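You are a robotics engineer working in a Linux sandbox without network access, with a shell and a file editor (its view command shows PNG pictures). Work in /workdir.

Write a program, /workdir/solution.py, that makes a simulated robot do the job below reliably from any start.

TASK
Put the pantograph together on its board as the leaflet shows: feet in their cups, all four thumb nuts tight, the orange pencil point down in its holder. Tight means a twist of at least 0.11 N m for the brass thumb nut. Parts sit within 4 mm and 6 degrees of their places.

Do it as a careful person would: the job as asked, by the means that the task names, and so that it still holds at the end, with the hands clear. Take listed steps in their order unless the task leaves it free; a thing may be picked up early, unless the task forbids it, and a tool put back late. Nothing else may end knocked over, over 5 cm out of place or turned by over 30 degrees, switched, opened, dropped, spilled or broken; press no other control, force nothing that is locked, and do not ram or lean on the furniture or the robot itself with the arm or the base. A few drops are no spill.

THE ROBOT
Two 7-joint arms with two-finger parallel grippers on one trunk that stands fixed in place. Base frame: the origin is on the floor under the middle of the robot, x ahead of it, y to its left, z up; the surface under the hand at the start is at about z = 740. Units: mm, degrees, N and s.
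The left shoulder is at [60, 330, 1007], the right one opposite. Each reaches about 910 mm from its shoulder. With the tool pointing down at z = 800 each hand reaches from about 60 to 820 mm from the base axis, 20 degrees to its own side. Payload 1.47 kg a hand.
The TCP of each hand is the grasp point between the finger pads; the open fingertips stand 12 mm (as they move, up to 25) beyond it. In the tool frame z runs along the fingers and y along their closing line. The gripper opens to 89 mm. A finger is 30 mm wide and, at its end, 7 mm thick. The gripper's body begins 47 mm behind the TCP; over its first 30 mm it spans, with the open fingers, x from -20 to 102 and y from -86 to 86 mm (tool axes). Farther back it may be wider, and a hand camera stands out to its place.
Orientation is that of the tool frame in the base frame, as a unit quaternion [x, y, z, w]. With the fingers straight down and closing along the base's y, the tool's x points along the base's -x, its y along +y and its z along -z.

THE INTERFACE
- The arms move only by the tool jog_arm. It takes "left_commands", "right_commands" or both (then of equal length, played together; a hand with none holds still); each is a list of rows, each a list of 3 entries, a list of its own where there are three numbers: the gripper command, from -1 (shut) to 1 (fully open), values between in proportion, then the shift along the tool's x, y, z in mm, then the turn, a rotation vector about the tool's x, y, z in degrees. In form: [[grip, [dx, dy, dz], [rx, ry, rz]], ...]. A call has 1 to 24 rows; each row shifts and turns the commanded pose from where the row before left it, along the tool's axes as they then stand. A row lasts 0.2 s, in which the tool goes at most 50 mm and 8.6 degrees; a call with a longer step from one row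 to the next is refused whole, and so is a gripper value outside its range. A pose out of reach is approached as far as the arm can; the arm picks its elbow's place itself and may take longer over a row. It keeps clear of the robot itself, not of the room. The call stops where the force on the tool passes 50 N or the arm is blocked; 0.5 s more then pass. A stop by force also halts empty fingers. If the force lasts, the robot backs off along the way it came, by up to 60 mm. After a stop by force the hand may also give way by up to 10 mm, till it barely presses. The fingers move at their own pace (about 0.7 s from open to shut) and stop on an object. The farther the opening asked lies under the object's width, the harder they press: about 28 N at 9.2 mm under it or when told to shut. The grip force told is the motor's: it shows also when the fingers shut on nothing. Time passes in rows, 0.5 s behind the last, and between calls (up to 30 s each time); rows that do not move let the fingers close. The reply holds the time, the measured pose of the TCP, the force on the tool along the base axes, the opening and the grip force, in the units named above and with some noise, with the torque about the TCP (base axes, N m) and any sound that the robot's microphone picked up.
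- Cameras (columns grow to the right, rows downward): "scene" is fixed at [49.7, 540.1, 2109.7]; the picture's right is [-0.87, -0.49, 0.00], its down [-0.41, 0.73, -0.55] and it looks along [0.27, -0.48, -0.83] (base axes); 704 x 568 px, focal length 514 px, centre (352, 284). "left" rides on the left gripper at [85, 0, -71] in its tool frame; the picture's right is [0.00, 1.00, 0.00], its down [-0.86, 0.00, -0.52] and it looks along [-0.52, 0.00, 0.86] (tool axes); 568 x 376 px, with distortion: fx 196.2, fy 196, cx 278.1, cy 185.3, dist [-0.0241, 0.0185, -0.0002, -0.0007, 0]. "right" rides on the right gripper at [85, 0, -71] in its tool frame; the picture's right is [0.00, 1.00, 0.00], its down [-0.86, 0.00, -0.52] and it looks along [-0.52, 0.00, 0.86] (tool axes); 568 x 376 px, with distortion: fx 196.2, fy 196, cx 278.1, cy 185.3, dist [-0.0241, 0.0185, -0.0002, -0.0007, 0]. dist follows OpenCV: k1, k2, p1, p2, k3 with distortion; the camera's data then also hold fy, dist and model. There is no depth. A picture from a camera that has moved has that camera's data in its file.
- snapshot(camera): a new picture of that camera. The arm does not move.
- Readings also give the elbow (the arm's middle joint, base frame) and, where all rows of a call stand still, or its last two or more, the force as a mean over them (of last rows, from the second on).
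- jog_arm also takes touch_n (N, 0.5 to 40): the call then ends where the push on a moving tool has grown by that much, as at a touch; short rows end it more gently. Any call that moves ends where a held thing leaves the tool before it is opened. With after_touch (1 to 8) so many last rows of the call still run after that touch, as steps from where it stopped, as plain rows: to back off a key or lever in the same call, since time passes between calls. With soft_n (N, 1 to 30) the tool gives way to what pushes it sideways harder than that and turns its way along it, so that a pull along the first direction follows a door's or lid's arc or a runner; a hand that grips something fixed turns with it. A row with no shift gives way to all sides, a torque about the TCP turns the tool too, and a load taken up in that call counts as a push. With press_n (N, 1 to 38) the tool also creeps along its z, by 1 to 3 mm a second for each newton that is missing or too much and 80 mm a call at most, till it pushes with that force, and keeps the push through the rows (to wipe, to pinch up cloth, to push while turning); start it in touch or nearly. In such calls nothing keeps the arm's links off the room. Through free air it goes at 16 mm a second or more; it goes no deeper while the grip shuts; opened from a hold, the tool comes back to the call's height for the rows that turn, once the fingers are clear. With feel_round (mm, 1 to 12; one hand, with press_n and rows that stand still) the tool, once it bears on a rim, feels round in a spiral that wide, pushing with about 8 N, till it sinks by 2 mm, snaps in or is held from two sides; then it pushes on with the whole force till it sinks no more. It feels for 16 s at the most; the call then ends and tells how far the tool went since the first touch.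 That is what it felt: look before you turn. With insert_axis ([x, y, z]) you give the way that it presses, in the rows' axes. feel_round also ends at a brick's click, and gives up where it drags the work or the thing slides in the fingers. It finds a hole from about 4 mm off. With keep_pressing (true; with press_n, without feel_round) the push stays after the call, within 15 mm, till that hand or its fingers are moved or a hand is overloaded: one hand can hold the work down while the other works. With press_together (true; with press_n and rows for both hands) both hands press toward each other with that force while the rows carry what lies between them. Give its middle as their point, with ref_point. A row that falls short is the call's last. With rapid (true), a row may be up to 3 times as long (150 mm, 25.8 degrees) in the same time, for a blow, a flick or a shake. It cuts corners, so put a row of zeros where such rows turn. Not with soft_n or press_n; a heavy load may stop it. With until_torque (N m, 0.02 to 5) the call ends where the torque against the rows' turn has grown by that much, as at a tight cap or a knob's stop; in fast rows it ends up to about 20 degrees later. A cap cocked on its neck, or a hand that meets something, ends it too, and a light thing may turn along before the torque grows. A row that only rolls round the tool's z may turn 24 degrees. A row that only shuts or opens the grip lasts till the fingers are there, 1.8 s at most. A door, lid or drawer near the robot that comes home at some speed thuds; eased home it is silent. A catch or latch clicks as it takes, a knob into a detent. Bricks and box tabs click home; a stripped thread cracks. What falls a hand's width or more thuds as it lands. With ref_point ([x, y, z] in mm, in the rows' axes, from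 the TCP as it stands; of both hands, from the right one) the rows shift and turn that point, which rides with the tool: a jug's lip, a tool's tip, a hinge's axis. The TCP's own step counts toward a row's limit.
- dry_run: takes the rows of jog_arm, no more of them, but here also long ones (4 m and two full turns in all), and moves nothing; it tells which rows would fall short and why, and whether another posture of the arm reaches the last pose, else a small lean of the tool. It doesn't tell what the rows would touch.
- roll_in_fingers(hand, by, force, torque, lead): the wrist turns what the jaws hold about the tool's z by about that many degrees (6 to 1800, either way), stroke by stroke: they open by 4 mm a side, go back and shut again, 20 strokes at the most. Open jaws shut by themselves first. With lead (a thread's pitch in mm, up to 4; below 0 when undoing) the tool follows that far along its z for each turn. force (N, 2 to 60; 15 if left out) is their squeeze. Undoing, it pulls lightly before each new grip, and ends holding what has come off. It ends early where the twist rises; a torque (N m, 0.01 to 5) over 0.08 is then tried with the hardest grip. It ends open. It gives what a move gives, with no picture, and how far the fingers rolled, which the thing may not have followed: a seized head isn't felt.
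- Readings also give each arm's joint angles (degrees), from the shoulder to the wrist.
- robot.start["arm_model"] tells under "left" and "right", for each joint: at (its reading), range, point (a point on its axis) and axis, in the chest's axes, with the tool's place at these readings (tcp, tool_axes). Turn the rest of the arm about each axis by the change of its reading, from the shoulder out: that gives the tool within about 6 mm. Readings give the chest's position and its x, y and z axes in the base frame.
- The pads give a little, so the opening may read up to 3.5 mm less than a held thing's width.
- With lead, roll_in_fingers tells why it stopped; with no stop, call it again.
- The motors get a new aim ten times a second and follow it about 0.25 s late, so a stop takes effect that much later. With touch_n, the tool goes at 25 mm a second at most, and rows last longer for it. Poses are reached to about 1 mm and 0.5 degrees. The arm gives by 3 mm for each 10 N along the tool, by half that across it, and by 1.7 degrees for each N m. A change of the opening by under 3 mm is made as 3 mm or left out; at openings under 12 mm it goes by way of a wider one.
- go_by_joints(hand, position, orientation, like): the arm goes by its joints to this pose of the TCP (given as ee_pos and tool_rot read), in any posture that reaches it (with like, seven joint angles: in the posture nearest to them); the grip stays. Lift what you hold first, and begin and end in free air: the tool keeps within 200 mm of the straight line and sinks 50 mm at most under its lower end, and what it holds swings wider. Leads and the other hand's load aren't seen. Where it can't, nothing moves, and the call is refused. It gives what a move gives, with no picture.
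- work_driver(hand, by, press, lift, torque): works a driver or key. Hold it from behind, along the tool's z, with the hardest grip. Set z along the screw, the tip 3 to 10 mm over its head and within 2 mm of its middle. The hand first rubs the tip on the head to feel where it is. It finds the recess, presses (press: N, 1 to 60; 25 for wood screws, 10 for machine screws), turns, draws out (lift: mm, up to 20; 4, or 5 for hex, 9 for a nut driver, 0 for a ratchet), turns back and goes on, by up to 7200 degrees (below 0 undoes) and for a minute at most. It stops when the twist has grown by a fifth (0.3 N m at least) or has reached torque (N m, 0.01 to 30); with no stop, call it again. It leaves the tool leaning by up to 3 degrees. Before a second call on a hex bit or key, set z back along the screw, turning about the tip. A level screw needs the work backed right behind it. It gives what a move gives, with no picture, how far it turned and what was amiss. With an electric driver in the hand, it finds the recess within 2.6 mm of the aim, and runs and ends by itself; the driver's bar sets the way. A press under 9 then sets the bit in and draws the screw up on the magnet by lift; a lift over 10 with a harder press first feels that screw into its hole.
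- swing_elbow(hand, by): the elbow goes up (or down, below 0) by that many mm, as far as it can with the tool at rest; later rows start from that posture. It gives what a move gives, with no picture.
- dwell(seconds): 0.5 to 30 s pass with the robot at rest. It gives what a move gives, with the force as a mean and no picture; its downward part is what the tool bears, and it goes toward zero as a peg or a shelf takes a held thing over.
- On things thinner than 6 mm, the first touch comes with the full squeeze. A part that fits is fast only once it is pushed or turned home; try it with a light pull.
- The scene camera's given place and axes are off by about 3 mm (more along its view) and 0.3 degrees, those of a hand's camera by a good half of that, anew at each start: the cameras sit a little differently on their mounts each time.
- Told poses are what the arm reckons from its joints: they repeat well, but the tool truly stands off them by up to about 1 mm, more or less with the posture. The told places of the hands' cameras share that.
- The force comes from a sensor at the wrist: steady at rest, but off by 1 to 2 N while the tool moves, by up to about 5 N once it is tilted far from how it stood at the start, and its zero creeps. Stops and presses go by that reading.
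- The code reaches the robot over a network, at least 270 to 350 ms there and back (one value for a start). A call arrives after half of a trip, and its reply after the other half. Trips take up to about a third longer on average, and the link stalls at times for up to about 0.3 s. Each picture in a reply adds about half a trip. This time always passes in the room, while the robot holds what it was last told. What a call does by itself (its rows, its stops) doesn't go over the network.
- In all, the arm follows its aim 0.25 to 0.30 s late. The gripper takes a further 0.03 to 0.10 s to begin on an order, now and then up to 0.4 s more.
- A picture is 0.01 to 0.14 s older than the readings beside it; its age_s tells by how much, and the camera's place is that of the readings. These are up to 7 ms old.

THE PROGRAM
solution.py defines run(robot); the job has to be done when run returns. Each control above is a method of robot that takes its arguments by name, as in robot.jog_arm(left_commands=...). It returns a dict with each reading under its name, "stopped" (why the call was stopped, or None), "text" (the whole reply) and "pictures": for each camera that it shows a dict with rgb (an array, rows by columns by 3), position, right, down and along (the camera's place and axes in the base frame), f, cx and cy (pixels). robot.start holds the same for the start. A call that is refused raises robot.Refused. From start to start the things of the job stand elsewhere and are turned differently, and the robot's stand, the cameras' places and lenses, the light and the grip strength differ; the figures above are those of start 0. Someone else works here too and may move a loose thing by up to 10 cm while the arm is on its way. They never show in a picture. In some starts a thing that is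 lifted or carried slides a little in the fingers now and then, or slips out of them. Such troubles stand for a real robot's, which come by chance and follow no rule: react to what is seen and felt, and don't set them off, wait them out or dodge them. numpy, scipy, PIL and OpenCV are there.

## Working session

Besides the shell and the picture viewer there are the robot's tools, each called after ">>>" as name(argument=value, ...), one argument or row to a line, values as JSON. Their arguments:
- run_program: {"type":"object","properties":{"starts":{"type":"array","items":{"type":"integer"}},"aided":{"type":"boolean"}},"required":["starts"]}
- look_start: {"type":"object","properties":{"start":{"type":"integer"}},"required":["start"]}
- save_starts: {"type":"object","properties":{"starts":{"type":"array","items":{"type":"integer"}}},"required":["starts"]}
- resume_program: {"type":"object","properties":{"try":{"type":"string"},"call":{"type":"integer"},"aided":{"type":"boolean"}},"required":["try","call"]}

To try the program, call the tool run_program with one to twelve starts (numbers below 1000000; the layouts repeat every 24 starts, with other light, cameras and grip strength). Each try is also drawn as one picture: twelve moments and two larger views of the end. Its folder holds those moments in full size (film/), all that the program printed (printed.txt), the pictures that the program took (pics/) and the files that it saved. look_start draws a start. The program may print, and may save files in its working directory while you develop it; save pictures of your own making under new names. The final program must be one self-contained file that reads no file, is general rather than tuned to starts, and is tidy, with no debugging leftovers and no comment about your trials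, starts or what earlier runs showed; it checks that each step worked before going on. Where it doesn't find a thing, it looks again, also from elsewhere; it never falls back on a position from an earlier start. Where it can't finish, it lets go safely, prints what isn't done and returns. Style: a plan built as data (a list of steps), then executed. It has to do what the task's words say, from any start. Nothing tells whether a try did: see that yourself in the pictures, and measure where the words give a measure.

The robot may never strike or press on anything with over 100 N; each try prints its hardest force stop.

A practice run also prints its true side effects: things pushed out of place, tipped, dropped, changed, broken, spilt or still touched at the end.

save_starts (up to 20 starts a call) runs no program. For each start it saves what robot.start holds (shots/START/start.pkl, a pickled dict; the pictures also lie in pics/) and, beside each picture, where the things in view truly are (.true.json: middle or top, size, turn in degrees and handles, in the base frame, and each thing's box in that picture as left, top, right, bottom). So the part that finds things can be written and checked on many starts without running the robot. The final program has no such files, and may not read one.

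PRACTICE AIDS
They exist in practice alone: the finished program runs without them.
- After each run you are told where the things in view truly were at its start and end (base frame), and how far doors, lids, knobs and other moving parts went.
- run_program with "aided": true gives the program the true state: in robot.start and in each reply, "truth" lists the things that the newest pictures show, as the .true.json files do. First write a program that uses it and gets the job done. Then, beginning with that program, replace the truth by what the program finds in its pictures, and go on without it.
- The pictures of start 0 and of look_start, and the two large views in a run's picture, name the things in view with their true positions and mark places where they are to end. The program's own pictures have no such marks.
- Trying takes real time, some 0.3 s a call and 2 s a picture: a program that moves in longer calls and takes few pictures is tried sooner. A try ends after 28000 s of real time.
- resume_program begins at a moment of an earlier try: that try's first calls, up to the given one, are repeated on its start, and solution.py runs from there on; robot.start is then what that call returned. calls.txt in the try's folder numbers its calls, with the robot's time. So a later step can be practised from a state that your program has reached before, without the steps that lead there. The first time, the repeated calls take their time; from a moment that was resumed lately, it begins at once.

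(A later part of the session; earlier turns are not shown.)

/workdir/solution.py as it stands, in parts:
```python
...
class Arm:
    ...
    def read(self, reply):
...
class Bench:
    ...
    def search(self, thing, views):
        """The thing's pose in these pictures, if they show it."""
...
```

>>> run_program(
  starts=[112,72,75,76,77,46,83,37,78,74],
  aided=true,
)

```text
start 112: the program ran to its end; ended at 2772 s after 1398 calls; force stops 0; side effects: none; picture: runs/045_start112/film.png
truly, at the start (base frame, mm): pantograph board middle [714.0, 118.0, 760.0], turned -94.0 degrees; red pantograph bar middle [694.0, 440.0, 768.0], turned 3.0 degrees; green pantograph bar middle [697.0, 380.0, 768.0], turned 3.0 degrees; blue pantograph bar middle [704.0, -137.0, 770.0], turned 12.0 degrees; yellow pantograph bar middle [735.0, -210.0, 773.0], turned 0.0 degrees; jumbo pencil middle [701.0, 501.0, 801.0], turned -87.0 degrees; brass thumb nut middle [706.0, -328.0, 748.0], turned -87.0 degrees; brass thumb nut middle [608.0, -223.0, 757.0], turned 71.0 degrees; brass thumb nut middle [661.0, -234.0, 757.0], turned 174.0 degrees; brass thumb nut middle [844.0, -329.0, 748.0], turned -83.0 degrees
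truly, at the end (base frame, mm): pantograph board middle [713.0, 118.0, 760.0], turned -94.0 degrees; red pantograph bar middle [739.0, 207.0, 771.0], turned -46.0 degrees; green pantograph bar middle [691.0, 100.0, 771.0], turned -46.0 degrees; blue pantograph bar middle [729.0, 60.0, 772.0], turned -142.0 degrees; yellow pantograph bar middle [696.0, 174.0, 775.0], turned 38.0 degrees; jumbo pencil middle [701.0, 501.0, 801.0], turned -87.0 degrees; brass thumb nut middle [729.0, 60.0, 786.0], turned 39.0 degrees; brass thumb nut middle [652.0, 139.0, 786.0], turned 38.0 degrees; brass thumb nut middle [739.0, 207.0, 786.0], turned -96.0 degrees; brass thumb nut middle [815.0, 128.0, 786.0], turned 78.0 degrees; lower bar board middle [694.0, 440.0, 765.0], turned -87.0 degrees; upper bar board middle [735.0, -210.0, 755.0], turned -90.0 degrees
truly, parts that move: pink mailer front wall turns from 90 (shut) to 0 (open) degrees: 0 at the start, 0 to 0 on the way, 0 at the end

start 72: the program ran to its end; ended at 3001 s after 1492 calls; force stops 0; side effects: none; picture: runs/045_start72/film.png
truly, at the start (base frame, mm): pantograph board middle [738.0, 100.0, 760.0], turned -91.0 degrees; red pantograph bar middle [696.0, 461.0, 768.0], turned 4.0 degrees; green pantograph bar middle [617.0, 381.0, 764.0], turned 33.0 degrees; blue pantograph bar middle [735.0, -150.0, 770.0], turned 0.0 degrees; yellow pantograph bar middle [735.0, -210.0, 773.0], turned 0.0 degrees; jumbo pencil middle [701.0, 522.0, 801.0], turned -86.0 degrees; brass thumb nut middle [647.0, -332.0, 748.0], turned -113.0 degrees; brass thumb nut middle [693.0, -251.0, 757.0], turned 158.0 degrees; brass thumb nut middle [601.0, -195.0, 757.0], turned 61.0 degrees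; brass thumb nut middle [850.0, -215.0, 757.0], turned -167.0 degrees; upper bar board middle [735.0, -210.0, 755.0], turned -90.0 degrees
truly, at the end (base frame, mm): pantograph board middle [737.0, 100.0, 760.0], turned -91.0 degrees; red pantograph bar middle [759.0, 191.0, 771.0], turned -44.0 degrees; green pantograph bar middle [716.0, 81.0, 771.0], turned -44.0 degrees; blue pantograph bar middle [756.0, 43.0, 772.0], turned -139.0 degrees; yellow pantograph bar middle [718.0, 155.0, 775.0], turned 41.0 degrees; brass thumb nut middle [839.0, 115.0, 786.0], turned 43.0 degrees; brass thumb nut middle [756.0, 43.0, 786.0], turned 130.0 degrees; brass thumb nut middle [676.0, 119.0, 786.0], turned 75.0 degrees; brass thumb nut middle [759.0, 191.0, 786.0], turned -138.0 degrees; lower bar board middle [696.0, 461.0, 765.0], turned -86.0 degrees; upper bar board middle [735.0, -210.0, 755.0], turned -90.0 degrees

start 75: the program ran to its end; ended at 2924 s after 1477 calls; force stops 0; side effects: none; picture: runs/045_start75/film.png
truly, at the start (base frame, mm): pantograph board middle [726.0, 65.0, 760.0], turned -91.0 degrees; red pantograph bar middle [699.0, 375.0, 768.0], turned 2.0 degrees; green pantograph bar middle [701.0, 315.0, 768.0], turned 2.0 degrees; blue pantograph bar middle [816.0, -200.0, 767.0], turned 2.0 degrees; yellow pantograph bar middle [685.0, -260.0, 773.0], turned 0.0 degrees; jumbo pencil middle [706.0, 436.0, 801.0], turned -88.0 degrees; brass thumb nut middle [571.0, -362.0, 752.0], turned 0.0 degrees; brass thumb nut middle [623.0, -374.0, 748.0], turned -174.0 degrees; brass thumb nut middle [546.0, -256.0, 757.0], turned 83.0 degrees; brass thumb nut middle [670.0, -361.0, 752.0], turned -1.0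 degrees; upper bar board middle [685.0, -260.0, 755.0], turned -90.0 degrees
truly, at the end (base frame, mm): pantograph board middle [726.0, 65.0, 760.0], turned -91.0 degrees; red pantograph bar middle [747.0, 157.0, 771.0], turned -43.0 degrees; green pantograph bar middle [705.0, 47.0, 771.0], turned -43.0 degrees; blue pantograph bar middle [745.0, 10.0, 772.0], turned -139.0 degrees; yellow pantograph bar middle [706.0, 120.0, 775.0], turned 41.0 degrees; jumbo pencil middle [706.0, 436.0, 801.0], turned -88.0 degrees; brass thumb nut middle [828.0, 82.0, 786.0], turned -107.0 degrees; brass thumb nut middle [745.0, 9.0, 786.0], turned -84.0 degrees; brass thumb nut middle [665.0, 84.0, 786.0], turned 100.0 degrees; brass thumb nut middle [747.0, 157.0, 786.0], turned 168.0 degrees; lower bar board middle [699.0, 375.0, 765.0], turned -88.0 degrees; upper bar board middle [685.0, -260.0, 755.0], turned -90.0 degrees

start 76: the program ran to its end; ended at 3315 s after 1786 calls; force stops 0; side effects: none; picture: runs/045_start76/film.png
truly, at the start (base frame, mm): pantograph board middle [694.0, 7.0, 760.0], turned -92.0 degrees; red pantograph bar middle [604.0, 392.0, 768.0], turned 2.0 degrees; green pantograph bar middle [662.0, 237.0, 759.0], turned 8.0 degrees; blue pantograph bar middle [692.0, -243.0, 770.0], turned 2.0 degrees; yellow pantograph bar middle [650.0, -299.0, 773.0], turned 0.0 degrees; jumbo pencil middle [676.0, 430.0, 801.0], turned -91.0 degrees; brass thumb nut middle [547.0, -336.0, 757.0], turned -64.0 degrees; brass thumb nut middle [799.0, -316.0, 750.0], turned 158.0 degrees; brass thumb nut middle [551.0, -408.0, 748.0], turned -97.0 degrees; brass thumb nut middle [651.0, -321.0, 757.0], turned 92.0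 degrees; upper bar board middle [650.0, -299.0, 755.0], turned -90.0 degrees; lower bar board middle [665.0, 370.0, 765.0], turned -91.0 degrees
truly, at the end (base frame, mm): pantograph board middle [694.0, 7.0, 760.0], turned -92.0 degrees; red pantograph bar middle [716.0, 98.0, 771.0], turned -43.0 degrees; green pantograph bar middle [672.0, -12.0, 771.0], turned -44.0 degrees; blue pantograph bar middle [713.0, -49.0, 772.0], turned -139.0 degrees; yellow pantograph bar middle [674.0, 62.0, 775.0], turned 41.0 degrees; brass thumb nut middle [712.0, -50.0, 786.0], turned 50.0 degrees; brass thumb nut middle [632.0, 26.0, 786.0], turned -56.0 degrees; brass thumb nut middle [795.0, 22.0, 786.0], turned 61.0 degrees; brass thumb nut middle [716.0, 98.0, 786.0], turned -138.0 degrees; lower bar board middle [665.0, 370.0, 765.0], turned -91.0 degrees; upper bar board middle [650.0, -299.0, 755.0], turned -90.0 degrees

start 77: the program ran to its end; ended at 2837 s after 1461 calls; force stops 0; side effects: none; picture: runs/045_start77/film.png
truly, at the start (base frame, mm): pantograph board middle [717.0, 89.0, 760.0], turned -88.0 degrees; red pantograph bar middle [727.0, 450.0, 768.0], turned 0.0 degrees; green pantograph bar middle [708.0, 365.0, 764.0], turned 169.0 degrees; blue pantograph bar middle [735.0, -150.0, 770.0], turned 0.0 degrees; yellow pantograph bar middle [735.0, -210.0, 773.0], turned 0.0 degrees; jumbo pencil middle [737.0, 511.0, 801.0], turned -90.0 degrees; brass thumb nut middle [596.0, -335.0, 748.0], turned -21.0 degrees; brass thumb nut middle [713.0, -313.0, 752.0], turned 175.0 degrees; brass thumb nut middle [617.0, -212.0, 757.0], turned -164.0 degrees; brass thumb nut middle [883.0, -244.0, 752.0], turned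 -117.0 degrees; upper bar board middle [735.0, -210.0, 755.0], turned -90.0 degrees
truly, at the end (base frame, mm): pantograph board middle [719.0, 95.0, 760.0], turned -89.0 degrees; red pantograph bar middle [736.0, 187.0, 771.0], turned -40.0 degrees; green pantograph bar middle [698.0, 76.0, 771.0], turned -40.0 degrees; blue pantograph bar middle [741.0, 40.0, 772.0], turned -136.0 degrees; yellow pantograph bar middle [696.0, 149.0, 775.0], turned 44.0 degrees; brass thumb nut middle [820.0, 116.0, 786.0], turned -13.0 degrees; brass thumb nut middle [740.0, 40.0, 786.0], turned 158.0 degrees; brass thumb nut middle [656.0, 111.0, 786.0], turned 134.0 degrees; brass thumb nut middle [736.0, 187.0, 786.0], turned -128.0 degrees; lower bar board middle [727.0, 450.0, 765.0], turned -90.0 degrees; upper bar board middle [735.0, -210.0, 755.0], turned -90.0 degrees

start 46: the program ran to its end; ended at 2763 s after 1369 calls; force stops 0; side effects: none; picture: runs/045_start46/film.png
truly, at the start (base frame, mm): pantograph board middle [674.0, 63.0, 760.0], turned -84.0 degrees; red pantograph bar middle [669.0, 402.0, 768.0], turned 8.0 degrees; green pantograph bar middle [678.0, 345.0, 768.0], turned -162.0 degrees; blue pantograph bar middle [665.0, -203.0, 770.0], turned 6.0 degrees; yellow pantograph bar middle [672.0, -263.0, 773.0], turned 6.0 degrees; jumbo pencil middle [669.0, 464.0, 801.0], turned -82.0 degrees; brass thumb nut middle [554.0, -342.0, 757.0], turned -161.0 degrees; brass thumb nut middle [652.0, -364.0, 752.0], turned -155.0 degrees; brass thumb nut middle [819.0, -245.0, 751.0], turned -136.0 degrees; brass thumb nut middle [764.0, -261.0, 757.0], turned 152.0 degrees; upper bar board middle [672.0, -263.0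, 755.0], turned -84.0 degrees
truly, at the end (base frame, mm): pantograph board middle [673.0, 64.0, 760.0], turned -84.0 degrees; red pantograph bar middle [683.0, 156.0, 771.0], turned -36.0 degrees; green pantograph bar middle [654.0, 42.0, 771.0], turned -36.0 degrees; blue pantograph bar middle [699.0, 10.0, 772.0], turned -132.0 degrees; yellow pantograph bar middle [646.0, 115.0, 775.0], turned 49.0 degrees; brass thumb nut middle [772.0, 92.0, 786.0], turned -44.0 degrees; lower bar board middle [669.0, 402.0, 765.0], turned -82.0 degrees; upper bar board middle [671.0, -263.0, 755.0], turned -84.0 degrees

start 83: the program ran to its end; ended at 2512 s after 1203 calls; force stops 0; side effects: none; picture: runs/045_start83/film.png
truly, at the start (base frame, mm): pantograph board middle [682.0, 3.0, 760.0], turned 4.0 degrees; red pantograph bar middle [707.0, 366.0, 768.0], turned -8.0 degrees; green pantograph bar middle [702.0, 295.0, 768.0], turned 174.0 degrees; blue pantograph bar middle [671.0, -211.0, 756.0], turned 179.0 degrees; yellow pantograph bar middle [678.0, -310.0, 773.0], turned -6.0 degrees; brass thumb nut middle [630.0, -268.0, 757.0], turned -18.0 degrees; brass thumb nut middle [802.0, -395.0, 757.0], turned -119.0 degrees; brass thumb nut middle [657.0, -370.0, 757.0], turned 99.0 degrees; brass thumb nut middle [793.0, -345.0, 757.0], turned 82.0 degrees; lower bar board middle [707.0, 366.0, 765.0], turned -98.0 degrees
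truly, at the end (base frame, mm): pantograph board middle [682.0, 3.0, 760.0], turned 4.0 degrees; red pantograph bar middle [589.0, 16.0, 771.0], turned 52.0 degrees; green pantograph bar middle [702.0, -17.0, 771.0], turned 52.0 degrees; blue pantograph bar middle [736.0, 27.0, 772.0], turned -43.0 degrees; yellow pantograph bar middle [628.0, -21.0, 775.0], turned -44.0 degrees; brass thumb nut middle [736.0, 27.0, 786.0], turned -92.0 degrees; brass thumb nut middle [668.0, -60.0, 786.0], turned 88.0 degrees; lower bar board middle [707.0, 366.0, 765.0], turned -98.0 degrees; upper bar board middle [678.0, -310.0, 755.0], turned -96.0 degrees

start 37: the program ran to its end; ended at 3124 s after 1561 calls; force stops 0; side effects: none; picture: runs/045_start37/film.png
truly, at the start (base frame, mm): pantograph board middle [695.0, -43.0, 760.0], turned -94.0 degrees; red pantograph bar middle [711.0, 321.0, 768.0], turned 14.0 degrees; green pantograph bar middle [725.0, 263.0, 768.0], turned 14.0 degrees; blue pantograph bar middle [682.0, -296.0, 770.0], turned 1.0 degrees; yellow pantograph bar middle [683.0, -356.0, 773.0], turned 1.0 degrees; jumbo pencil middle [706.0, 382.0, 801.0], turned -76.0 degrees; brass thumb nut middle [607.0, -445.0, 757.0], turned -25.0 degrees; brass thumb nut middle [778.0, -393.0, 757.0], turned -157.0 degrees; brass thumb nut middle [600.0, -394.0, 757.0], turned -54.0 degrees; brass thumb nut middle [834.0, -413.0, 752.0], turned -92.0 degrees; upper bar board middle [683.0, -356.0, 755.0], turned -89.0 degrees
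truly, at the end (base frame, mm): pantograph board middle [696.0, -44.0, 760.0], turned -94.0 degrees; red pantograph bar middle [722.0, 45.0, 771.0], turned -46.0 degrees; green pantograph bar middle [674.0, -62.0, 771.0], turned -46.0 degrees; blue pantograph bar middle [712.0, -101.0, 772.0], turned -142.0 degrees; yellow pantograph bar middle [679.0, 12.0, 775.0], turned 38.0 degrees; brass thumb nut middle [798.0, -34.0, 786.0], turned 85.0 degrees; brass thumb nut middle [712.0, -102.0, 786.0], turned 141.0 degrees; brass thumb nut middle [722.0, 45.0, 786.0], turned 9.0 degrees; upper bar board middle [683.0, -356.0, 755.0], turned -89.0 degrees; lower bar board middle [711.0, 321.0, 765.0], turned -76.0 degrees

start 78: the program ran to its end; ended at 2766 s after 1370 calls; force stops 0; side effects: none; picture: runs/045_start78/film.png
truly, at the start (base frame, mm): pantograph board middle [702.0, 126.0, 760.0], turned -92.0 degrees; red pantograph bar middle [725.0, 449.0, 768.0], turned -2.0 degrees; green pantograph bar middle [723.0, 389.0, 768.0], turned -2.0 degrees; blue pantograph bar middle [683.0, -118.0, 752.0], turned -1.0 degrees; yellow pantograph bar middle [737.0, -225.0, 773.0], turned -3.0 degrees; jumbo pencil middle [736.0, 509.0, 801.0], turned -92.0 degrees; brass thumb nut middle [676.0, -197.0, 757.0], turned 63.0 degrees; brass thumb nut middle [687.0, -263.0, 757.0], turned -76.0 degrees; brass thumb nut middle [639.0, -299.0, 757.0], turned -13.0 degrees; brass thumb nut middle [843.0, -205.0, 757.0], turned -113.0 degrees
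truly, at the end (base frame, mm): pantograph board middle [702.0, 127.0, 760.0], turned -92.0 degrees; red pantograph bar middle [725.0, 217.0, 771.0], turned -44.0 degrees; green pantograph bar middle [680.0, 108.0, 771.0], turned -44.0 degrees; blue pantograph bar middle [720.0, 70.0, 772.0], turned -140.0 degrees; yellow pantograph bar middle [683.0, 182.0, 775.0], turned 40.0 degrees; jumbo pencil middle [736.0, 509.0, 801.0], turned -92.0 degrees; brass thumb nut middle [641.0, 147.0, 786.0], turned -15.0 degrees; brass thumb nut middle [720.0, 70.0, 786.0], turned 64.0 degrees; brass thumb nut middle [804.0, 141.0, 786.0], turned -42.0 degrees; brass thumb nut middle [725.0, 217.0, 786.0], turned -7.0 degrees; lower bar board middle [725.0, 449.0, 765.0], turned -92.0 degrees; upper bar board middle [737.0, -225.0, 755.0], turned -93.0 degrees

start 74: the program ran to its end; ended at 2725 s after 1417 calls; force stops 0; side effects: none; picture: runs/045_start74/film.png
truly, at the start (base frame, mm): pantograph board middle [715.0, 45.0, 760.0], turned -95.0 degrees; red pantograph bar middle [683.0, 423.0, 768.0], turned -14.0 degrees; green pantograph bar middle [596.0, 367.0, 768.0], turned -33.0 degrees; blue pantograph bar middle [678.0, -209.0, 770.0], turned 1.0 degrees; yellow pantograph bar middle [679.0, -269.0, 773.0], turned 1.0 degrees; jumbo pencil middle [707.0, 480.0, 801.0], turned -104.0 degrees; brass thumb nut middle [699.0, -301.0, 757.0], turned -160.0 degrees; brass thumb nut middle [618.0, -338.0, 757.0], turned 15.0 degrees; brass thumb nut middle [546.0, -299.0, 757.0], turned -67.0 degrees; brass thumb nut middle [736.0, -347.0, 757.0], turned -165.0 degrees
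truly, at the end (base frame, mm): pantograph board middle [715.0, 44.0, 760.0], turned -95.0 degrees; red pantograph bar middle [742.0, 133.0, 771.0], turned -47.0 degrees; blue pantograph bar middle [729.0, -13.0, 772.0], turned -144.0 degrees; brass thumb nut middle [817.0, 52.0, 786.0], turned 161.0 degrees; lower bar board middle [683.0, 423.0, 765.0], turned -104.0 degrees; upper bar board middle [679.0, -269.0, 755.0], turned -89.0 degrees
```

```bash
cd /workdir && cp final_043.py solution.py; for d in runs/045_start*; do echo "== $d $(cat $d/printed.txt)"; python3 - $d <<'PY'
import sys,re
L=open(sys.argv[1]+'/log.txt').read().splitlines(); T=[];cur=[]
for l in L:
    if '] stroke' in l: cur=[]; g=re.search(r'<\[([^\]]*)\].* t([\d.]+)>',l); grip=f'{180-float(g.group(2)):.0f}/{float(g.group(1).split()[0]):.0f}'
    if '] tight' in l: w=l.split(); cur.append((float(w[4]),float(w[6])))
    if 'STEP' in l and 'tighten' in l: T.append(f'{grip} n{len(cur)} '+' '.join(f'{a:.2f}(H{b:.2f})' for a,b in cur if a>0.07 or b>.13))
    if re.search('RETRY|Traceback|SOUND|JOINTS',l): print('   ',l[:150])
A=[l.split('AUDIT')[1] for l in L if 'AUDIT' in l]
for t,a in zip(T,A): print(t,'|',re.sub(r'.*undo','undo',a))
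PY
done
```

```text
== runs/045_start112 
0/-0 n1 0.20(H0.05) | undo 0.15 H 0.08 (786.00 2.00) (786.00 38.00) 15 5 9 5 3 2 0 1 -1 0 -1 -1
0/-0 n1 0.25(H0.05) | undo 0.15 H 0.06 (786.00 -120.00) (786.00 -96.00) 15 9 11 8 14 13 7 5 3 3 2 1
15/-4 n1 0.25(H0.04) | undo 0.17 H 0.09 (786.00 4.00) (786.00 40.00) 17 13 10 8 5 -2 -1 3 2 3 2 3
30/-4 n4 0.24(H0.10) | undo 0.20 H 0.04 (786.00 47.00) (786.00 78.00) 15 20 4 10 13 12 9 5 4 1 3 0
== runs/045_start37 
    [2047s c737 p118] RETRY set a nut on the red bar's middle stud the left hand did not get to [747.  57. 838.]: stopped in row 9 (left hand): the held t
0/-0 n1 0.22(H0.07) | undo 0.13 H 0.01 (786.00 -109.00) (786.00 -88.00) 13 10 6 4 12 13 7 8 6 3 2 1
0/-0 n1 0.28(H0.01) | undo 0.21 H 0.02 (786.00 108.00) (786.00 142.00) 21 16 7 3 3 6 4 -1 2 2 -0 1
15/-4 n1 0.26(H0.08) | undo 0.18 H 0.03 (786.00 -25.00) (786.00 9.00) 18 14 12 8 5 5 0 2 2 1 0 1
30/-4 n5 0.17(H0.07) | undo 0.17 H 0.03 (786.00 51.00) (786.00 85.00) 17 15 10 5 7 3 1 1 2 1 2 -0
== runs/045_start46 
0/-0 n1 0.20(H0.01) | undo 0.12 H 0.11 (786.00 143.00) (786.00 179.00) 12 8 8 1 1 2 2 2 1 1 2 2
0/-0 n1 0.17(H0.02) | undo 0.08 H 0.03 (786.00 152.00) (786.00 -173.00) 8 4 6 4 2 3 1 2 1 1 1 1
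15/-4 n1 0.16(H0.03) | undo 0.13 H 0.03 (786.00 -66.00) (786.00 -30.00) 13 7 0 4 3 2 2 2 1 -0 0 2
25/-4 n1 0.20(H0.04) | undo 0.13 H 0.03 (786.00 -68.00) (786.00 -44.00) 8 9 4 13 5 10 6 7 3 2 -0 0
== runs/045_start72 
    [140s c79 p22] RETRY set the red bar in its place the left hand did not get to [712. 196. 831.]: stopped in row 3 (left hand): the held thing left the
0/-0 n1 0.23(H0.01) | undo 0.18 H 0.02 (786.00 50.00) (786.00 75.00) 8 5 11 18 7 10 7 6 4 2 2 1
15/-4 n1 0.17(H0.02) | undo 0.14 H 0.10 (786.00 -174.00) (786.00 -138.00) 14 10 -1 4 3 2 0 2 2 1 1 2
25/-4 n1 0.21(H0.04) | undo 0.17 H 0.03 (786.00 100.00) (786.00 130.00) 6 17 13 6 4 4 1 -1 3 0 2 1
35/-8 n3 0.24(H0.02) | undo 0.17 H 0.03 (786.00 6.00) (786.00 43.00) 17 17 10 6 3 3 -1 1 -0 1 -5 1
== runs/045_start74 
0/-0 n1 0.20(H0.03) | undo 0.10 H 0.07 (786.00 -64.00) (786.00 -28.00) 10 3 7 4 4 1 2 2 -0 1 -0 2
10/-0 n1 0.21(H0.02) | undo 0.18 H 0.09 (786.00 -107.00) (786.00 -75.00) 17 18 17 12 6 5 5 3 3 2 3 2
20/0 n1 0.23(H0.06) | undo 0.15 H 0.07 (786.00 -103.00) (786.00 -67.00) 15 11 10 5 5 0 2 3 1 -1 -2 2
35/-8 n2 0.24(H0.06) | undo 0.21 H 0.08 (786.00 131.00) (786.00 161.00) 16 21 12 14 16 7 9 6 3 4 1 3
== runs/045_start75 
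0/-0 n1 0.26(H0.03) | undo 0.19 H 0.03 (786.00 71.00) (786.00 100.00) 7 15 19 17 6 9 5 -2 -2 2 1 3
10/-0 n2 0.15(H0.03) 0.23(H0.08) | undo 0.19 H 0.06 (786.00 150.00) (786.00 168.00) 13 10 7 4 8 19 14 13 3 3 3 4
25/-4 n1 0.26(H0.06) | undo 0.20 H 0.03 (786.00 -100.00) (786.00 -84.00) 16 7 9 3 3 15 14 20 17 7 6 6
35/-8 n1 0.24(H0.09) | undo 0.25 H 0.14 (786.00 -140.00) (786.00 -107.00) 25 23 7 5 9 7 5 2 2 -1 3 0
== runs/045_start76 
    [574s c341 p77] RETRY set a nut on the green bar's tracer stud the right hand did not get to [633.  53. 836.]: stopped in row 5 (right hand): the held
    [737s c441 p103] RETRY set a nut on the green bar's tracer stud the right hand did not get to [634.  52. 836.]: stopped in row 8 (right hand): the hel
    [881s c539 p132] RETRY set a nut on the green bar's tracer stud the thumb nut is not to be found
0/-0 n1 0.22(H0.03) | undo 0.18 H 0.06 (786.00 -88.00) (786.00 -56.00) 15 18 8 9 -2 3 3 3 2 1 2 1
0/-0 n1 0.24(H0.02) | undo 0.19 H 0.04 (786.00 -162.00) (786.00 -138.00) 6 -0 11 19 7 11 10 6 6 1 4 1
10/-0 n1 0.21(H0.10) | undo 0.18 H 0.03 (786.00 14.00) (786.00 50.00) 18 12 13 7 4 4 3 3 3 3 3 3
30/-4 n9 0.13(H0.06) 0.24(H0.06) | undo 0.15 H 0.07 (786.00 25.00) (786.00 61.00) 15 3 8 8 5 -1 2 0 1 0 1 2
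== runs/045_start77 
0/-0 n1 0.21(H0.07) | undo 0.15 H 0.04 (786.00 111.00) (786.00 134.00) 15 12 9 12 14 12 10 -1 5 1 2 1
0/-0 n1 0.22(H0.03) | undo 0.19 H 0.02 (786.00 -154.00) (786.00 -128.00) 10 4 14 19 13 9 1 7 4 4 3 1
20/0 n1 0.29(H0.14) | undo 0.23 H 0.14 (786.00 122.00) (786.00 158.00) 23 11 3 -2 9 6 3 4 -0 1 3 1
30/-4 n1 0.22(H0.07) | undo 0.16 H 0.08 (786.00 -46.00) (786.00 -13.00) 16 16 6 8 3 7 3 7 2 2 2 1
== runs/045_start78 
0/-0 n1 0.24(H0.02) | undo 0.16 H 0.06 (786.00 -39.00) (786.00 -16.00) 5 -1 8 14 16 13 10 9 3 3 4 3
0/-0 n1 0.23(H0.03) | undo 0.18 H 0.08 (786.00 -42.00) (786.00 -7.00) 18 15 10 7 6 4 3 -0 2 -0 1 1
10/-0 n1 0.22(H0.07) | undo 0.21 H 0.05 (786.00 29.00) (786.00 64.00) 21 17 6 7 3 4 4 1 2 1 2 1
30/-4 n1 0.28(H0.04) | undo 0.21 H 0.05 (786.00 -61.00) (786.00 -42.00) 12 6 6 -3 11 21 11 11 7 4 6 5
== runs/045_start83 
0/-0 n1 0.21(H0.04) |  failed the thumb nut is no longer where it was
0/-0 n1 0.22(H0.00) | undo 0.14 H 0.01 (786.00 39.00) (786.00 74.00) 14 4 4 1 3 3 1 1 2 1 2 1
0/-0 n1 0.23(H0.03) |  failed the thumb nut is no longer where it was
20/0 n1 0.16(H0.03) | undo 0.12 H 0.06 (786.00 -128.00) (786.00 -92.00) 12 9 4 -1 1 1 2 -0 1 1 -1 -0
```

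```bash
cd /workdir && ls && wc -l src/* solution.py && cat src/70*
```

```text
__pycache__
build.sh
dbg.py
dev.py
dev_042.py
ds.py
e1.py
e2.py
e3.py
e4.py
e5.py
e6.py
e_tmp.py
ed.py
final.py
final_043.py
geo.py
lg.sh
mont.py
o1.txt
pics
plan.sh
runs
shots
solution.py
src
src_026
src_027
src_034
src_035
src_041
src_043
st.py
st.sh
start0
t1.py
t10.py
t11.py
t12.py
t13.py
t14.py
t15.py
t16.py
t17.py
t18.py
t19.py
t2.py
t20.py
t21.py
t22.py
t23.py
t24.py
t25.py
t26.py
t27.py
t28.py
t29.py
t3.py
t30.py
t31.py
t32.py
t33.py
t34.py
t35.py
t36.py
t37.py
t38.py
t39.py
t4.py
t40.py
t41.py
t42.py
t43.py
t5.py
t6.py
t7.py
t8.py
t9.py
truth.py
v
x1.py
x10.py
x11.py
x12.py
x13.py
x14.py
x2.py
x3.py
x4.py
x9.py
xlib.py
   173 src/10_base.py
   142 src/15_shapes.py
   229 src/20_view.py
   210 src/30_find.py
   265 src/35_plan.py
   200 src/40_arm.py
   401 src/50_bench.py
   105 src/60_bars.py
   179 src/70_nuts.py
    32 src/80_pencil.py
    76 src/90_plan.py
  1989 solution.py
  4001 total


# ---------------------------------------------------------------- the nuts

PITCH, NUT_WIDTH = 1.0, 23.6
NUT_HOME, THREAD_START, STUD_TOUCH = 19.0, 25.0, 31.0
SNUG, TIGHT, ENOUGH, RUBBING = 0.09, 0.15, 0.2, 0.15
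GIVE, TIP_ROOM = 0.25, 2.7


def on_stud(bar, x, height):
    """The pose of a nut over the stud at `x`, that high above the middle of the bar."""
    return Pose(bar([x, 0.0, 0.0]) + UP * height)


def feel_stud(hold, place):
    """Touches the stud's top with the nut's collar, to learn how far along the line of sight the nut sits in the fingers.

    Tells whether the nut has gone onto the stud by itself.
    """
    arm, tool = hold.arm, hold.tool_for(place)
    arm.settle(tool.shifted(4.0 * tool.R[:, 1]).raised(STUD_TOUCH - THREAD_START + 7.0))
    height = THREAD_START + arm.lower(tool.p[2] - 1.0) - tool.p[2]
    note("feel", height - STUD_TOUCH, arm.force, unit(place.p - tool(CAMERA_IN_TOOL)))
    if height > STUD_TOUCH + 6.5:
        raise Trouble("something is in the way over the stud")
    if height < THREAD_START + 1.5:
        return True
    sight, early = unit(place.p - tool(CAMERA_IN_TOOL)), height - STUD_TOUCH
    aside = sight * [1, 1, 0] * (early - np.clip(early, -0.8, 0.8)) / max(-sight[2], 0.5)
    hold.pose = hold.pose.shifted(tool.R.T @ (aside - early * UP))
    arm.move(arm.aim.raised(3.0))
    return False


def start_nut(bench, kind, x, doubt):
    if (kind, x) in bench.fitted and any(nut_on_stud(bench, kind, x, look) for look in range(2)):
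        return
    bench.unseat(bench.fitted.get((kind, x)))
    place = on_stud(bench.where(kind), x, THREAD_START)
    thing = bench.fitted[kind, x] = bench.loose_nut(place.p, doubt)
    planned = bench.fetch(thing, place, doubt)
    hold = bench.hold
    shift = bench.board_shift(bench.sight_over(planned.raised(24.0), 26.0)) or Pose()
    note("shift", shift(place.p) - place.p)
    place = Pose(shift(place.p), planned.R)
    hold.arm.move(hold.tool_for(place).raised(24.0))
    if not feel_stud(hold, place) and not hold.arm.insert(hold.tool_for(place), STUD_TOUCH - THREAD_START, 1.2):
        raise Trouble("the nut does not go onto its stud")
    bench.let_go()


def nut_on_stud(bench, kind, x, look, highest=THREAD_START + 3.0):
    """Whether pictures show the nut on its stud, no higher than that."""
    thing = bench.fitted[kind, x]
    views = bench.inspect(on_stud(bench.where(kind), x, NUT_HOME).p, NUT_LOOKS[look])
    views = [view.without([nut for nut in bench.nuts if nut is not thing]) for view in views]
    guesses = [on_stud(bench.where(kind), x, height) for height in (NUT_HOME, THREAD_START, STUD_TOUCH)]
    pose, share = best_fit(NUT, guesses, views, (2, 2, 3, 0, 0, 0))
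    miss = pose.p - on_stud(bench.where(kind), x, 0.0).p
    note("nut_on_stud", kind.name, x, share, miss)
    if share < 0.35 or np.linalg.norm(miss[:2]) > 4.0 or not NUT_HOME - 2.5 < miss[2] < highest:
        return False
    bench.seat(thing, pose)
    return True


def nut_down(bench, kind, x, look):
    return nut_on_stud(bench, kind, x, look, NUT_HOME + 2.5)


def best_stroke(bench, thing, home, doubt):
    """The longest easy turn of a hand round a nut: the hand, the grip's number, the nut's first yaw and the angle."""
    grips, relief, step = GRIPS[NUT], bench.relief(thing), 8.0
    tips = grips.tools(box((-15, 15), (0,), (finger_tip(NUT_WIDTH),)))[..., 2].min(1)
    among = np.flatnonzero((grips.tools.R[:, 2, 2] < -0.5) & (tips > NUT.corners[:, 2].min() + TIP_ROOM))
    prices = grips.prices[among] + 5.0 * abs(grips.tools.R[among, 0, 2]) + (grips.tools[among].inverse().p[:, 0] / 6.0) ** 2
    prices += doubt * bench.chance.random(len(among))
    best = (np.inf,)
    for side in SHOULDER:
        yaws = bearing(home.p - SHOULDER[side]) + np.arange(144.0, -145.0, -step)
        tools = stack([flat(*home.p, yaw) for yaw in yaws])[:, None] @ grips.tools[among]
        worst = awkwardness(side, tools, grips.openings[among], relief, 24.0) + prices
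        for count in range(1, len(yaws)):
            worst = np.maximum(worst[:-1], worst[1:])
            first, grip = np.unravel_index(worst.argmin(), worst.shape)
            best = min(best, (worst.min() + 700.0 / (count * step), side, among[grip], yaws[first], count * step))
    if not np.isfinite(best[0]) or best[-1] < 32.0:
        raise Trouble("no hand can turn the nut")
    return best[1:]


def screw_path(arm, held, angle, step):
    """Tool poses that turn the nut that far clockwise, following its thread."""
    return [arm.aim @ held @ flat(0.0, 0.0, -PITCH * part / 360.0, -part) @ held.inverse()
            for part in np.linspace(0.0, angle, math.ceil(abs(angle) / step) + 1)[1:]]


def torque_on(arm, held):
    """The torque on the tool about the nut's middle."""
    return arm.torque - np.cross(arm.tool.R @ held.p / 1000.0, arm.force)


def idle_torque(arm, held):
    total = np.zeros(3)
    for _ in range(2):
        arm.rest()
        total += torque_on(arm, held)
    return total / 2.0


def draw_tight(arm, held, span, opening):
    """Turns the nut on in small steps while its twist grows, and lets go; gives the highest twist and the tipping with it.

    The sensor's zero shifts as a slanted hand turns, so it is read with open fingers before and after.
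    """
    zero, torques = idle_torque(arm, held), np.zeros((0, 3))
    arm.grip(0.0)
    for turned in np.arange(4.0, min(span, 60.0), 4.0):
        arm.follow(screw_path(arm, held, 4.0, 4.0))
        torques = np.vstack([torques, torque_on(arm, held) - zero])
        twist, highest = torques[-1, 2], torques[:, 2].max()
        note("  twist", turned, twist, arm.force, arm.opening, torques[-1])
        if twist > ENOUGH or twist < highest - 0.06 > SNUG or turned > 20.0 and highest < 0.06:
            break
    arm.grip(opening)
    torques -= np.linspace(0.0, idle_torque(arm, held) - zero, len(torques) + 1)[1:]
    peak = torques[torques[:, 2].argmax()]
    return peak[2], np.linalg.norm(peak[:2])


def stroke(arm, held, span, near_end, opening):
    """Turns the nut once by the span; gives whether it ran freely, and its side forces at the start and at the end."""
    idle = arm.force
    if abs(arm.grip(0.0) - NUT_WIDTH) > 2.0:
        raise Trouble("the fingers did not close on the nut as they should")
    across = arm.tool.R[:, 1]
    early = across * (across @ (arm.force - idle))
    a = (arm.tool @ held).p; t = torque_on(arm, held)[2]
    free = arm.follow(screw_path(arm, held, span, 4.0 if near_end else 8.0), until_torque=SNUG if near_end else ENOUGH)
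    loaded = arm.force
    note("turn", arm.opening, a, (arm.tool @ held).p, early, torque_on(arm, held)[2] - t, free, arm.joints.round())
    arm.grip(opening)
    return free, early * [1, 1, 0], (loaded - arm.force) * [1, 1, 0]


def tighten_nut(bench, kind, x, doubt):
    """Runs the nut down stroke by stroke. Side forces would walk the board away, so each stroke's path gives in to them."""
    if doubt:
        start_nut(bench, kind, x, doubt)
        if not nut_on_stud(bench, kind, x, 0):
            raise Trouble("the nut is not on its stud")
    thing, grips = bench.fitted[kind, x], GRIPS[NUT]
    home = Pose((*thing.pose.p[:2], bench.where(kind).p[2] + NUT_HOME))
    side, number, yaw, span = best_stroke(bench, thing, home, doubt)
    note("stroke", side, grips.tools[number].inverse(), yaw, span)
    arm, held, opening = bench.arm(side), grips.tools[number].inverse(), grips.openings[number]
    high = thing.pose.p[2] - home.p[2]
    thing.pose = flat(*thing.pose.p, yaw)
    bench.reach(arm, thing, grips.tools[number], opening, bench.look_from(side, thing.pose.p, NUT_LOOKS[0][::2]), [])
    first, leverage = arm.tool.raised(-high), np.linalg.pinv(np.eye(3) - turn(-span * UP))
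    left = high / PITCH * 360.0
    while left > -900.0:
        free, early, late = stroke(arm, held, span, left < span + 450.0, opening)
        note("  late", late, held.p, left)
        if free:
            first = first.shifted(GIVE * early)
            held = held.shifted(first.R.T @ leverage @ (GIVE * (late - early)))
        start = first.raised(max(left - span * free, 0.0) * PITCH / 360.0)
        left -= max(arm.swing_back(start, held), 15.0)
        if not free:
            twist, tipping = draw_tight(arm, held, span, opening)
            note("tight", twist, left, tipping)
            if twist > SNUG and tipping > RUBBING:          # a fingertip on the bar feels like a tight nut, but tips the hand
                first, start = first.raised(1.0), start.raised(1.0)
            elif twist > TIGHT:
                return arm.withdraw(opening)
            left -= arm.swing_back(start, held)
    raise Trouble("the nut does not get tight")
```

```bash
cd /workdir && cat x14.py && cat runs/045_start46/log.txt | grep -nE "twist|tight|AUDIT|audit|undo" | head -120
```

```text
def true_nut(robot, arm, p):
    T = [t for t in robot.snapshot(camera=arm.side).get('truth', []) if 'nut' in t['name']]; STATE['pics'] += 1
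    t = min(T, key=lambda t: np.linalg.norm(t['centre'] - p), default=None)
    return t and (t['centre'][2], t['yaw'])

def audit(robot, bench, kind, x):
    thing, grips = bench.fitted[kind, x], GRIPS[NUT]
    nut_on_stud(bench, kind, x, 0)
    home = Pose((*thing.pose.p[:2], bench.where(kind).p[2] + NUT_HOME))
    side, number, yaw, span = best_stroke(bench, thing, home, 0)
    arm, held, opening = bench.arm(side), grips.tools[number].inverse(), grips.openings[number]
    thing.pose = flat(*home.p, yaw - span / 2 - 18)
    bench.reach(arm, thing, grips.tools[number], opening, bench.look_from(side, thing.pose.p, NUT_LOOKS[0][::2]), [])
    before = true_nut(robot, arm, home.p); zero = idle_torque(arm, held); arm.grip(0.0); T = []
    for k in range(12):
        arm.follow(screw_path(arm, held, -3.0, 3.0)); T.append(torque_on(arm, held) - zero)
    arm.grip(opening); T = np.array(T) - np.linspace(0, idle_torque(arm, held) - zero, 13)[1:]
    note('AUDIT', kind.name, x, 'lean', 180 - held.tilt, 'undo', -T[:, 2].min(), 'H', np.linalg.norm(T[T[:, 2].argmin(), :2]), before, true_nut(robot, arm, home.p), ' '.join(f'{-100 * t:.0f}' for t in T[:, 2]))
    arm.withdraw(opening)

@guarded
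def run(robot):
    bench = Bench(robot)
    plan = [FIRST_STEP]
    for n in range(14):
        if n and len(plan) == 1: plan += assembly_steps(bench.board.pose)
        wrong = carry_out(robot, bench, plan[n]); note('STEP', n, plan[n].words, wrong, STATE['clock'])
        if wrong: print(n, wrong); return
        bench.arms['left'].rest(); save(bench, f's{n}')
    for kind, x in list(bench.fitted):
        try: audit(robot, bench, kind, x)
        except Trouble as e: note('AUDIT failed', str(e)); bench.recover()
    for side in SHOULDER: bench.park(side)
153:[1157s c483 p85]   twist 4.00 0.15 [ 0.  -1.1 -0.1] 24.00 [ 0.01 -0.02  0.15]
154:[1160s c484 p85]   twist 8.00 0.20 [ 0.3 -1.   0. ] 24.00 [-0.   0.   0.2]
155:[1164s c485 p85]   twist 12.00 0.17 [ 0.4 -1.3 -0.2] 24.00 [ 0.02 -0.04  0.17]
156:[1167s c486 p85]   twist 16.00 0.15 [ 0.  -1.1 -0.1] 24.00 [-0.01 -0.    0.15]
157:[1170s c487 p85]   twist 20.00 0.10 [ 0.4 -1.1 -0.3] 23.60 [ 0.01 -0.01  0.1 ]
158:[1175s c490 p85] tight 0.20 -59.20 0.01
162:[1190s c502 p88] STEP 7 tighten the nut on the green bar's tracer stud None 990.80
217:[1832s c696 p107]   twist 4.00 0.13 [-0.3 -0.9 -0.2] 24.00 [-0.05 -0.05  0.13]
218:[1836s c697 p107]   twist 8.00 0.17 [-0.4 -1.1 -0.3] 24.00 [-0.02 -0.    0.17]
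219:[1839s c698 p107]   twist 12.00 0.16 [-0.2 -1.  -0.2] 24.00 [ 0.   -0.04  0.16]
220:[1842s c699 p107]   twist 16.00 0.12 [-0.1 -0.8 -0.3] 24.00 [-0.    0.    0.12]
221:[1845s c700 p107]   twist 20.00 0.10 [-0.8 -1.3  0.2] 23.60 [-0.01 -0.    0.1 ]
222:[1850s c703 p107] tight 0.17 -77.27 0.02
226:[1864s c715 p110] STEP 9 tighten the nut on the red bar's middle stud None 1469.10
303:[2627s c929 p129]   twist 4.00 0.11 [-0.1 -1.2 -0.8] 24.00 [ 0.03 -0.02  0.11]
304:[2631s c930 p129]   twist 8.00 0.17 [ 0.  -0.9 -0.7] 24.00 [ 0.04 -0.    0.17]
305:[2635s c931 p129]   twist 12.00 0.07 [ 0.3 -1.1 -0.8] 24.00 [-0.01 -0.01  0.07]
306:[2639s c934 p129] tight 0.16 91.45 0.03
310:[2656s c946 p132] STEP 11 tighten the nut on the green bar's foot stud None 1957.50
381:[3409s c1140 p145]   twist 4.00 0.10 [ 0.2 -0.6 -1. ] 24.00 [0.02 0.02 0.1 ]
382:[3413s c1141 p145]   twist 8.00 0.11 [ 0.3 -0.6 -1. ] 24.00 [0.03 0.01 0.11]
383:[3417s c1142 p145]   twist 12.00 0.07 [ 0.8 -1.1 -1.3] 23.60 [ 0.09 -0.01  0.07]
384:[3421s c1143 p145]   twist 16.00 0.06 [ 0.5 -0.6 -1.2] 23.20 [0.05 0.01 0.06]
385:[3426s c1144 p145]   twist 20.00 0.16 [ 0.1 -0.6 -1.1] 23.20 [ 0.01 -0.03  0.16]
386:[3430s c1145 p145]   twist 24.00 0.21 [ 0.  -0.6 -1. ] 23.20 [ 0.02 -0.03  0.21]
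387:[3435s c1148 p145] tight 0.20 7.18 0.04
391:[3453s c1160 p148] STEP 13 tighten the nut on the red bar's end stud None 2416.10
398:[3569s c1213 p156] AUDIT green bar -55.00 lean 0.00 undo 0.12 H 0.11 (786.00 143.00) (786.00 179.00) 12 8 8 1 1 2 2 2 1 1 2 2
404:[3690s c1265 p164] AUDIT red bar 0.00 lean 0.00 undo 0.08 H 0.03 (786.00 152.00) (786.00 -173.00) 8 4 6 4 2 3 1 2 1 1 1 1
410:[3801s c1315 p172] AUDIT green bar 55.00 lean 15.00 undo 0.13 H 0.03 (786.00 -66.00) (786.00 -30.00) 13 7 0 4 3 2 2 2 1 -0 0 2
416:[3910s c1363 p180] AUDIT red bar 110.00 lean 25.00 undo 0.13 H 0.03 (786.00 -68.00) (786.00 -44.00) 8 9 4 13 5 10 6 7 3 2 -0 0
```

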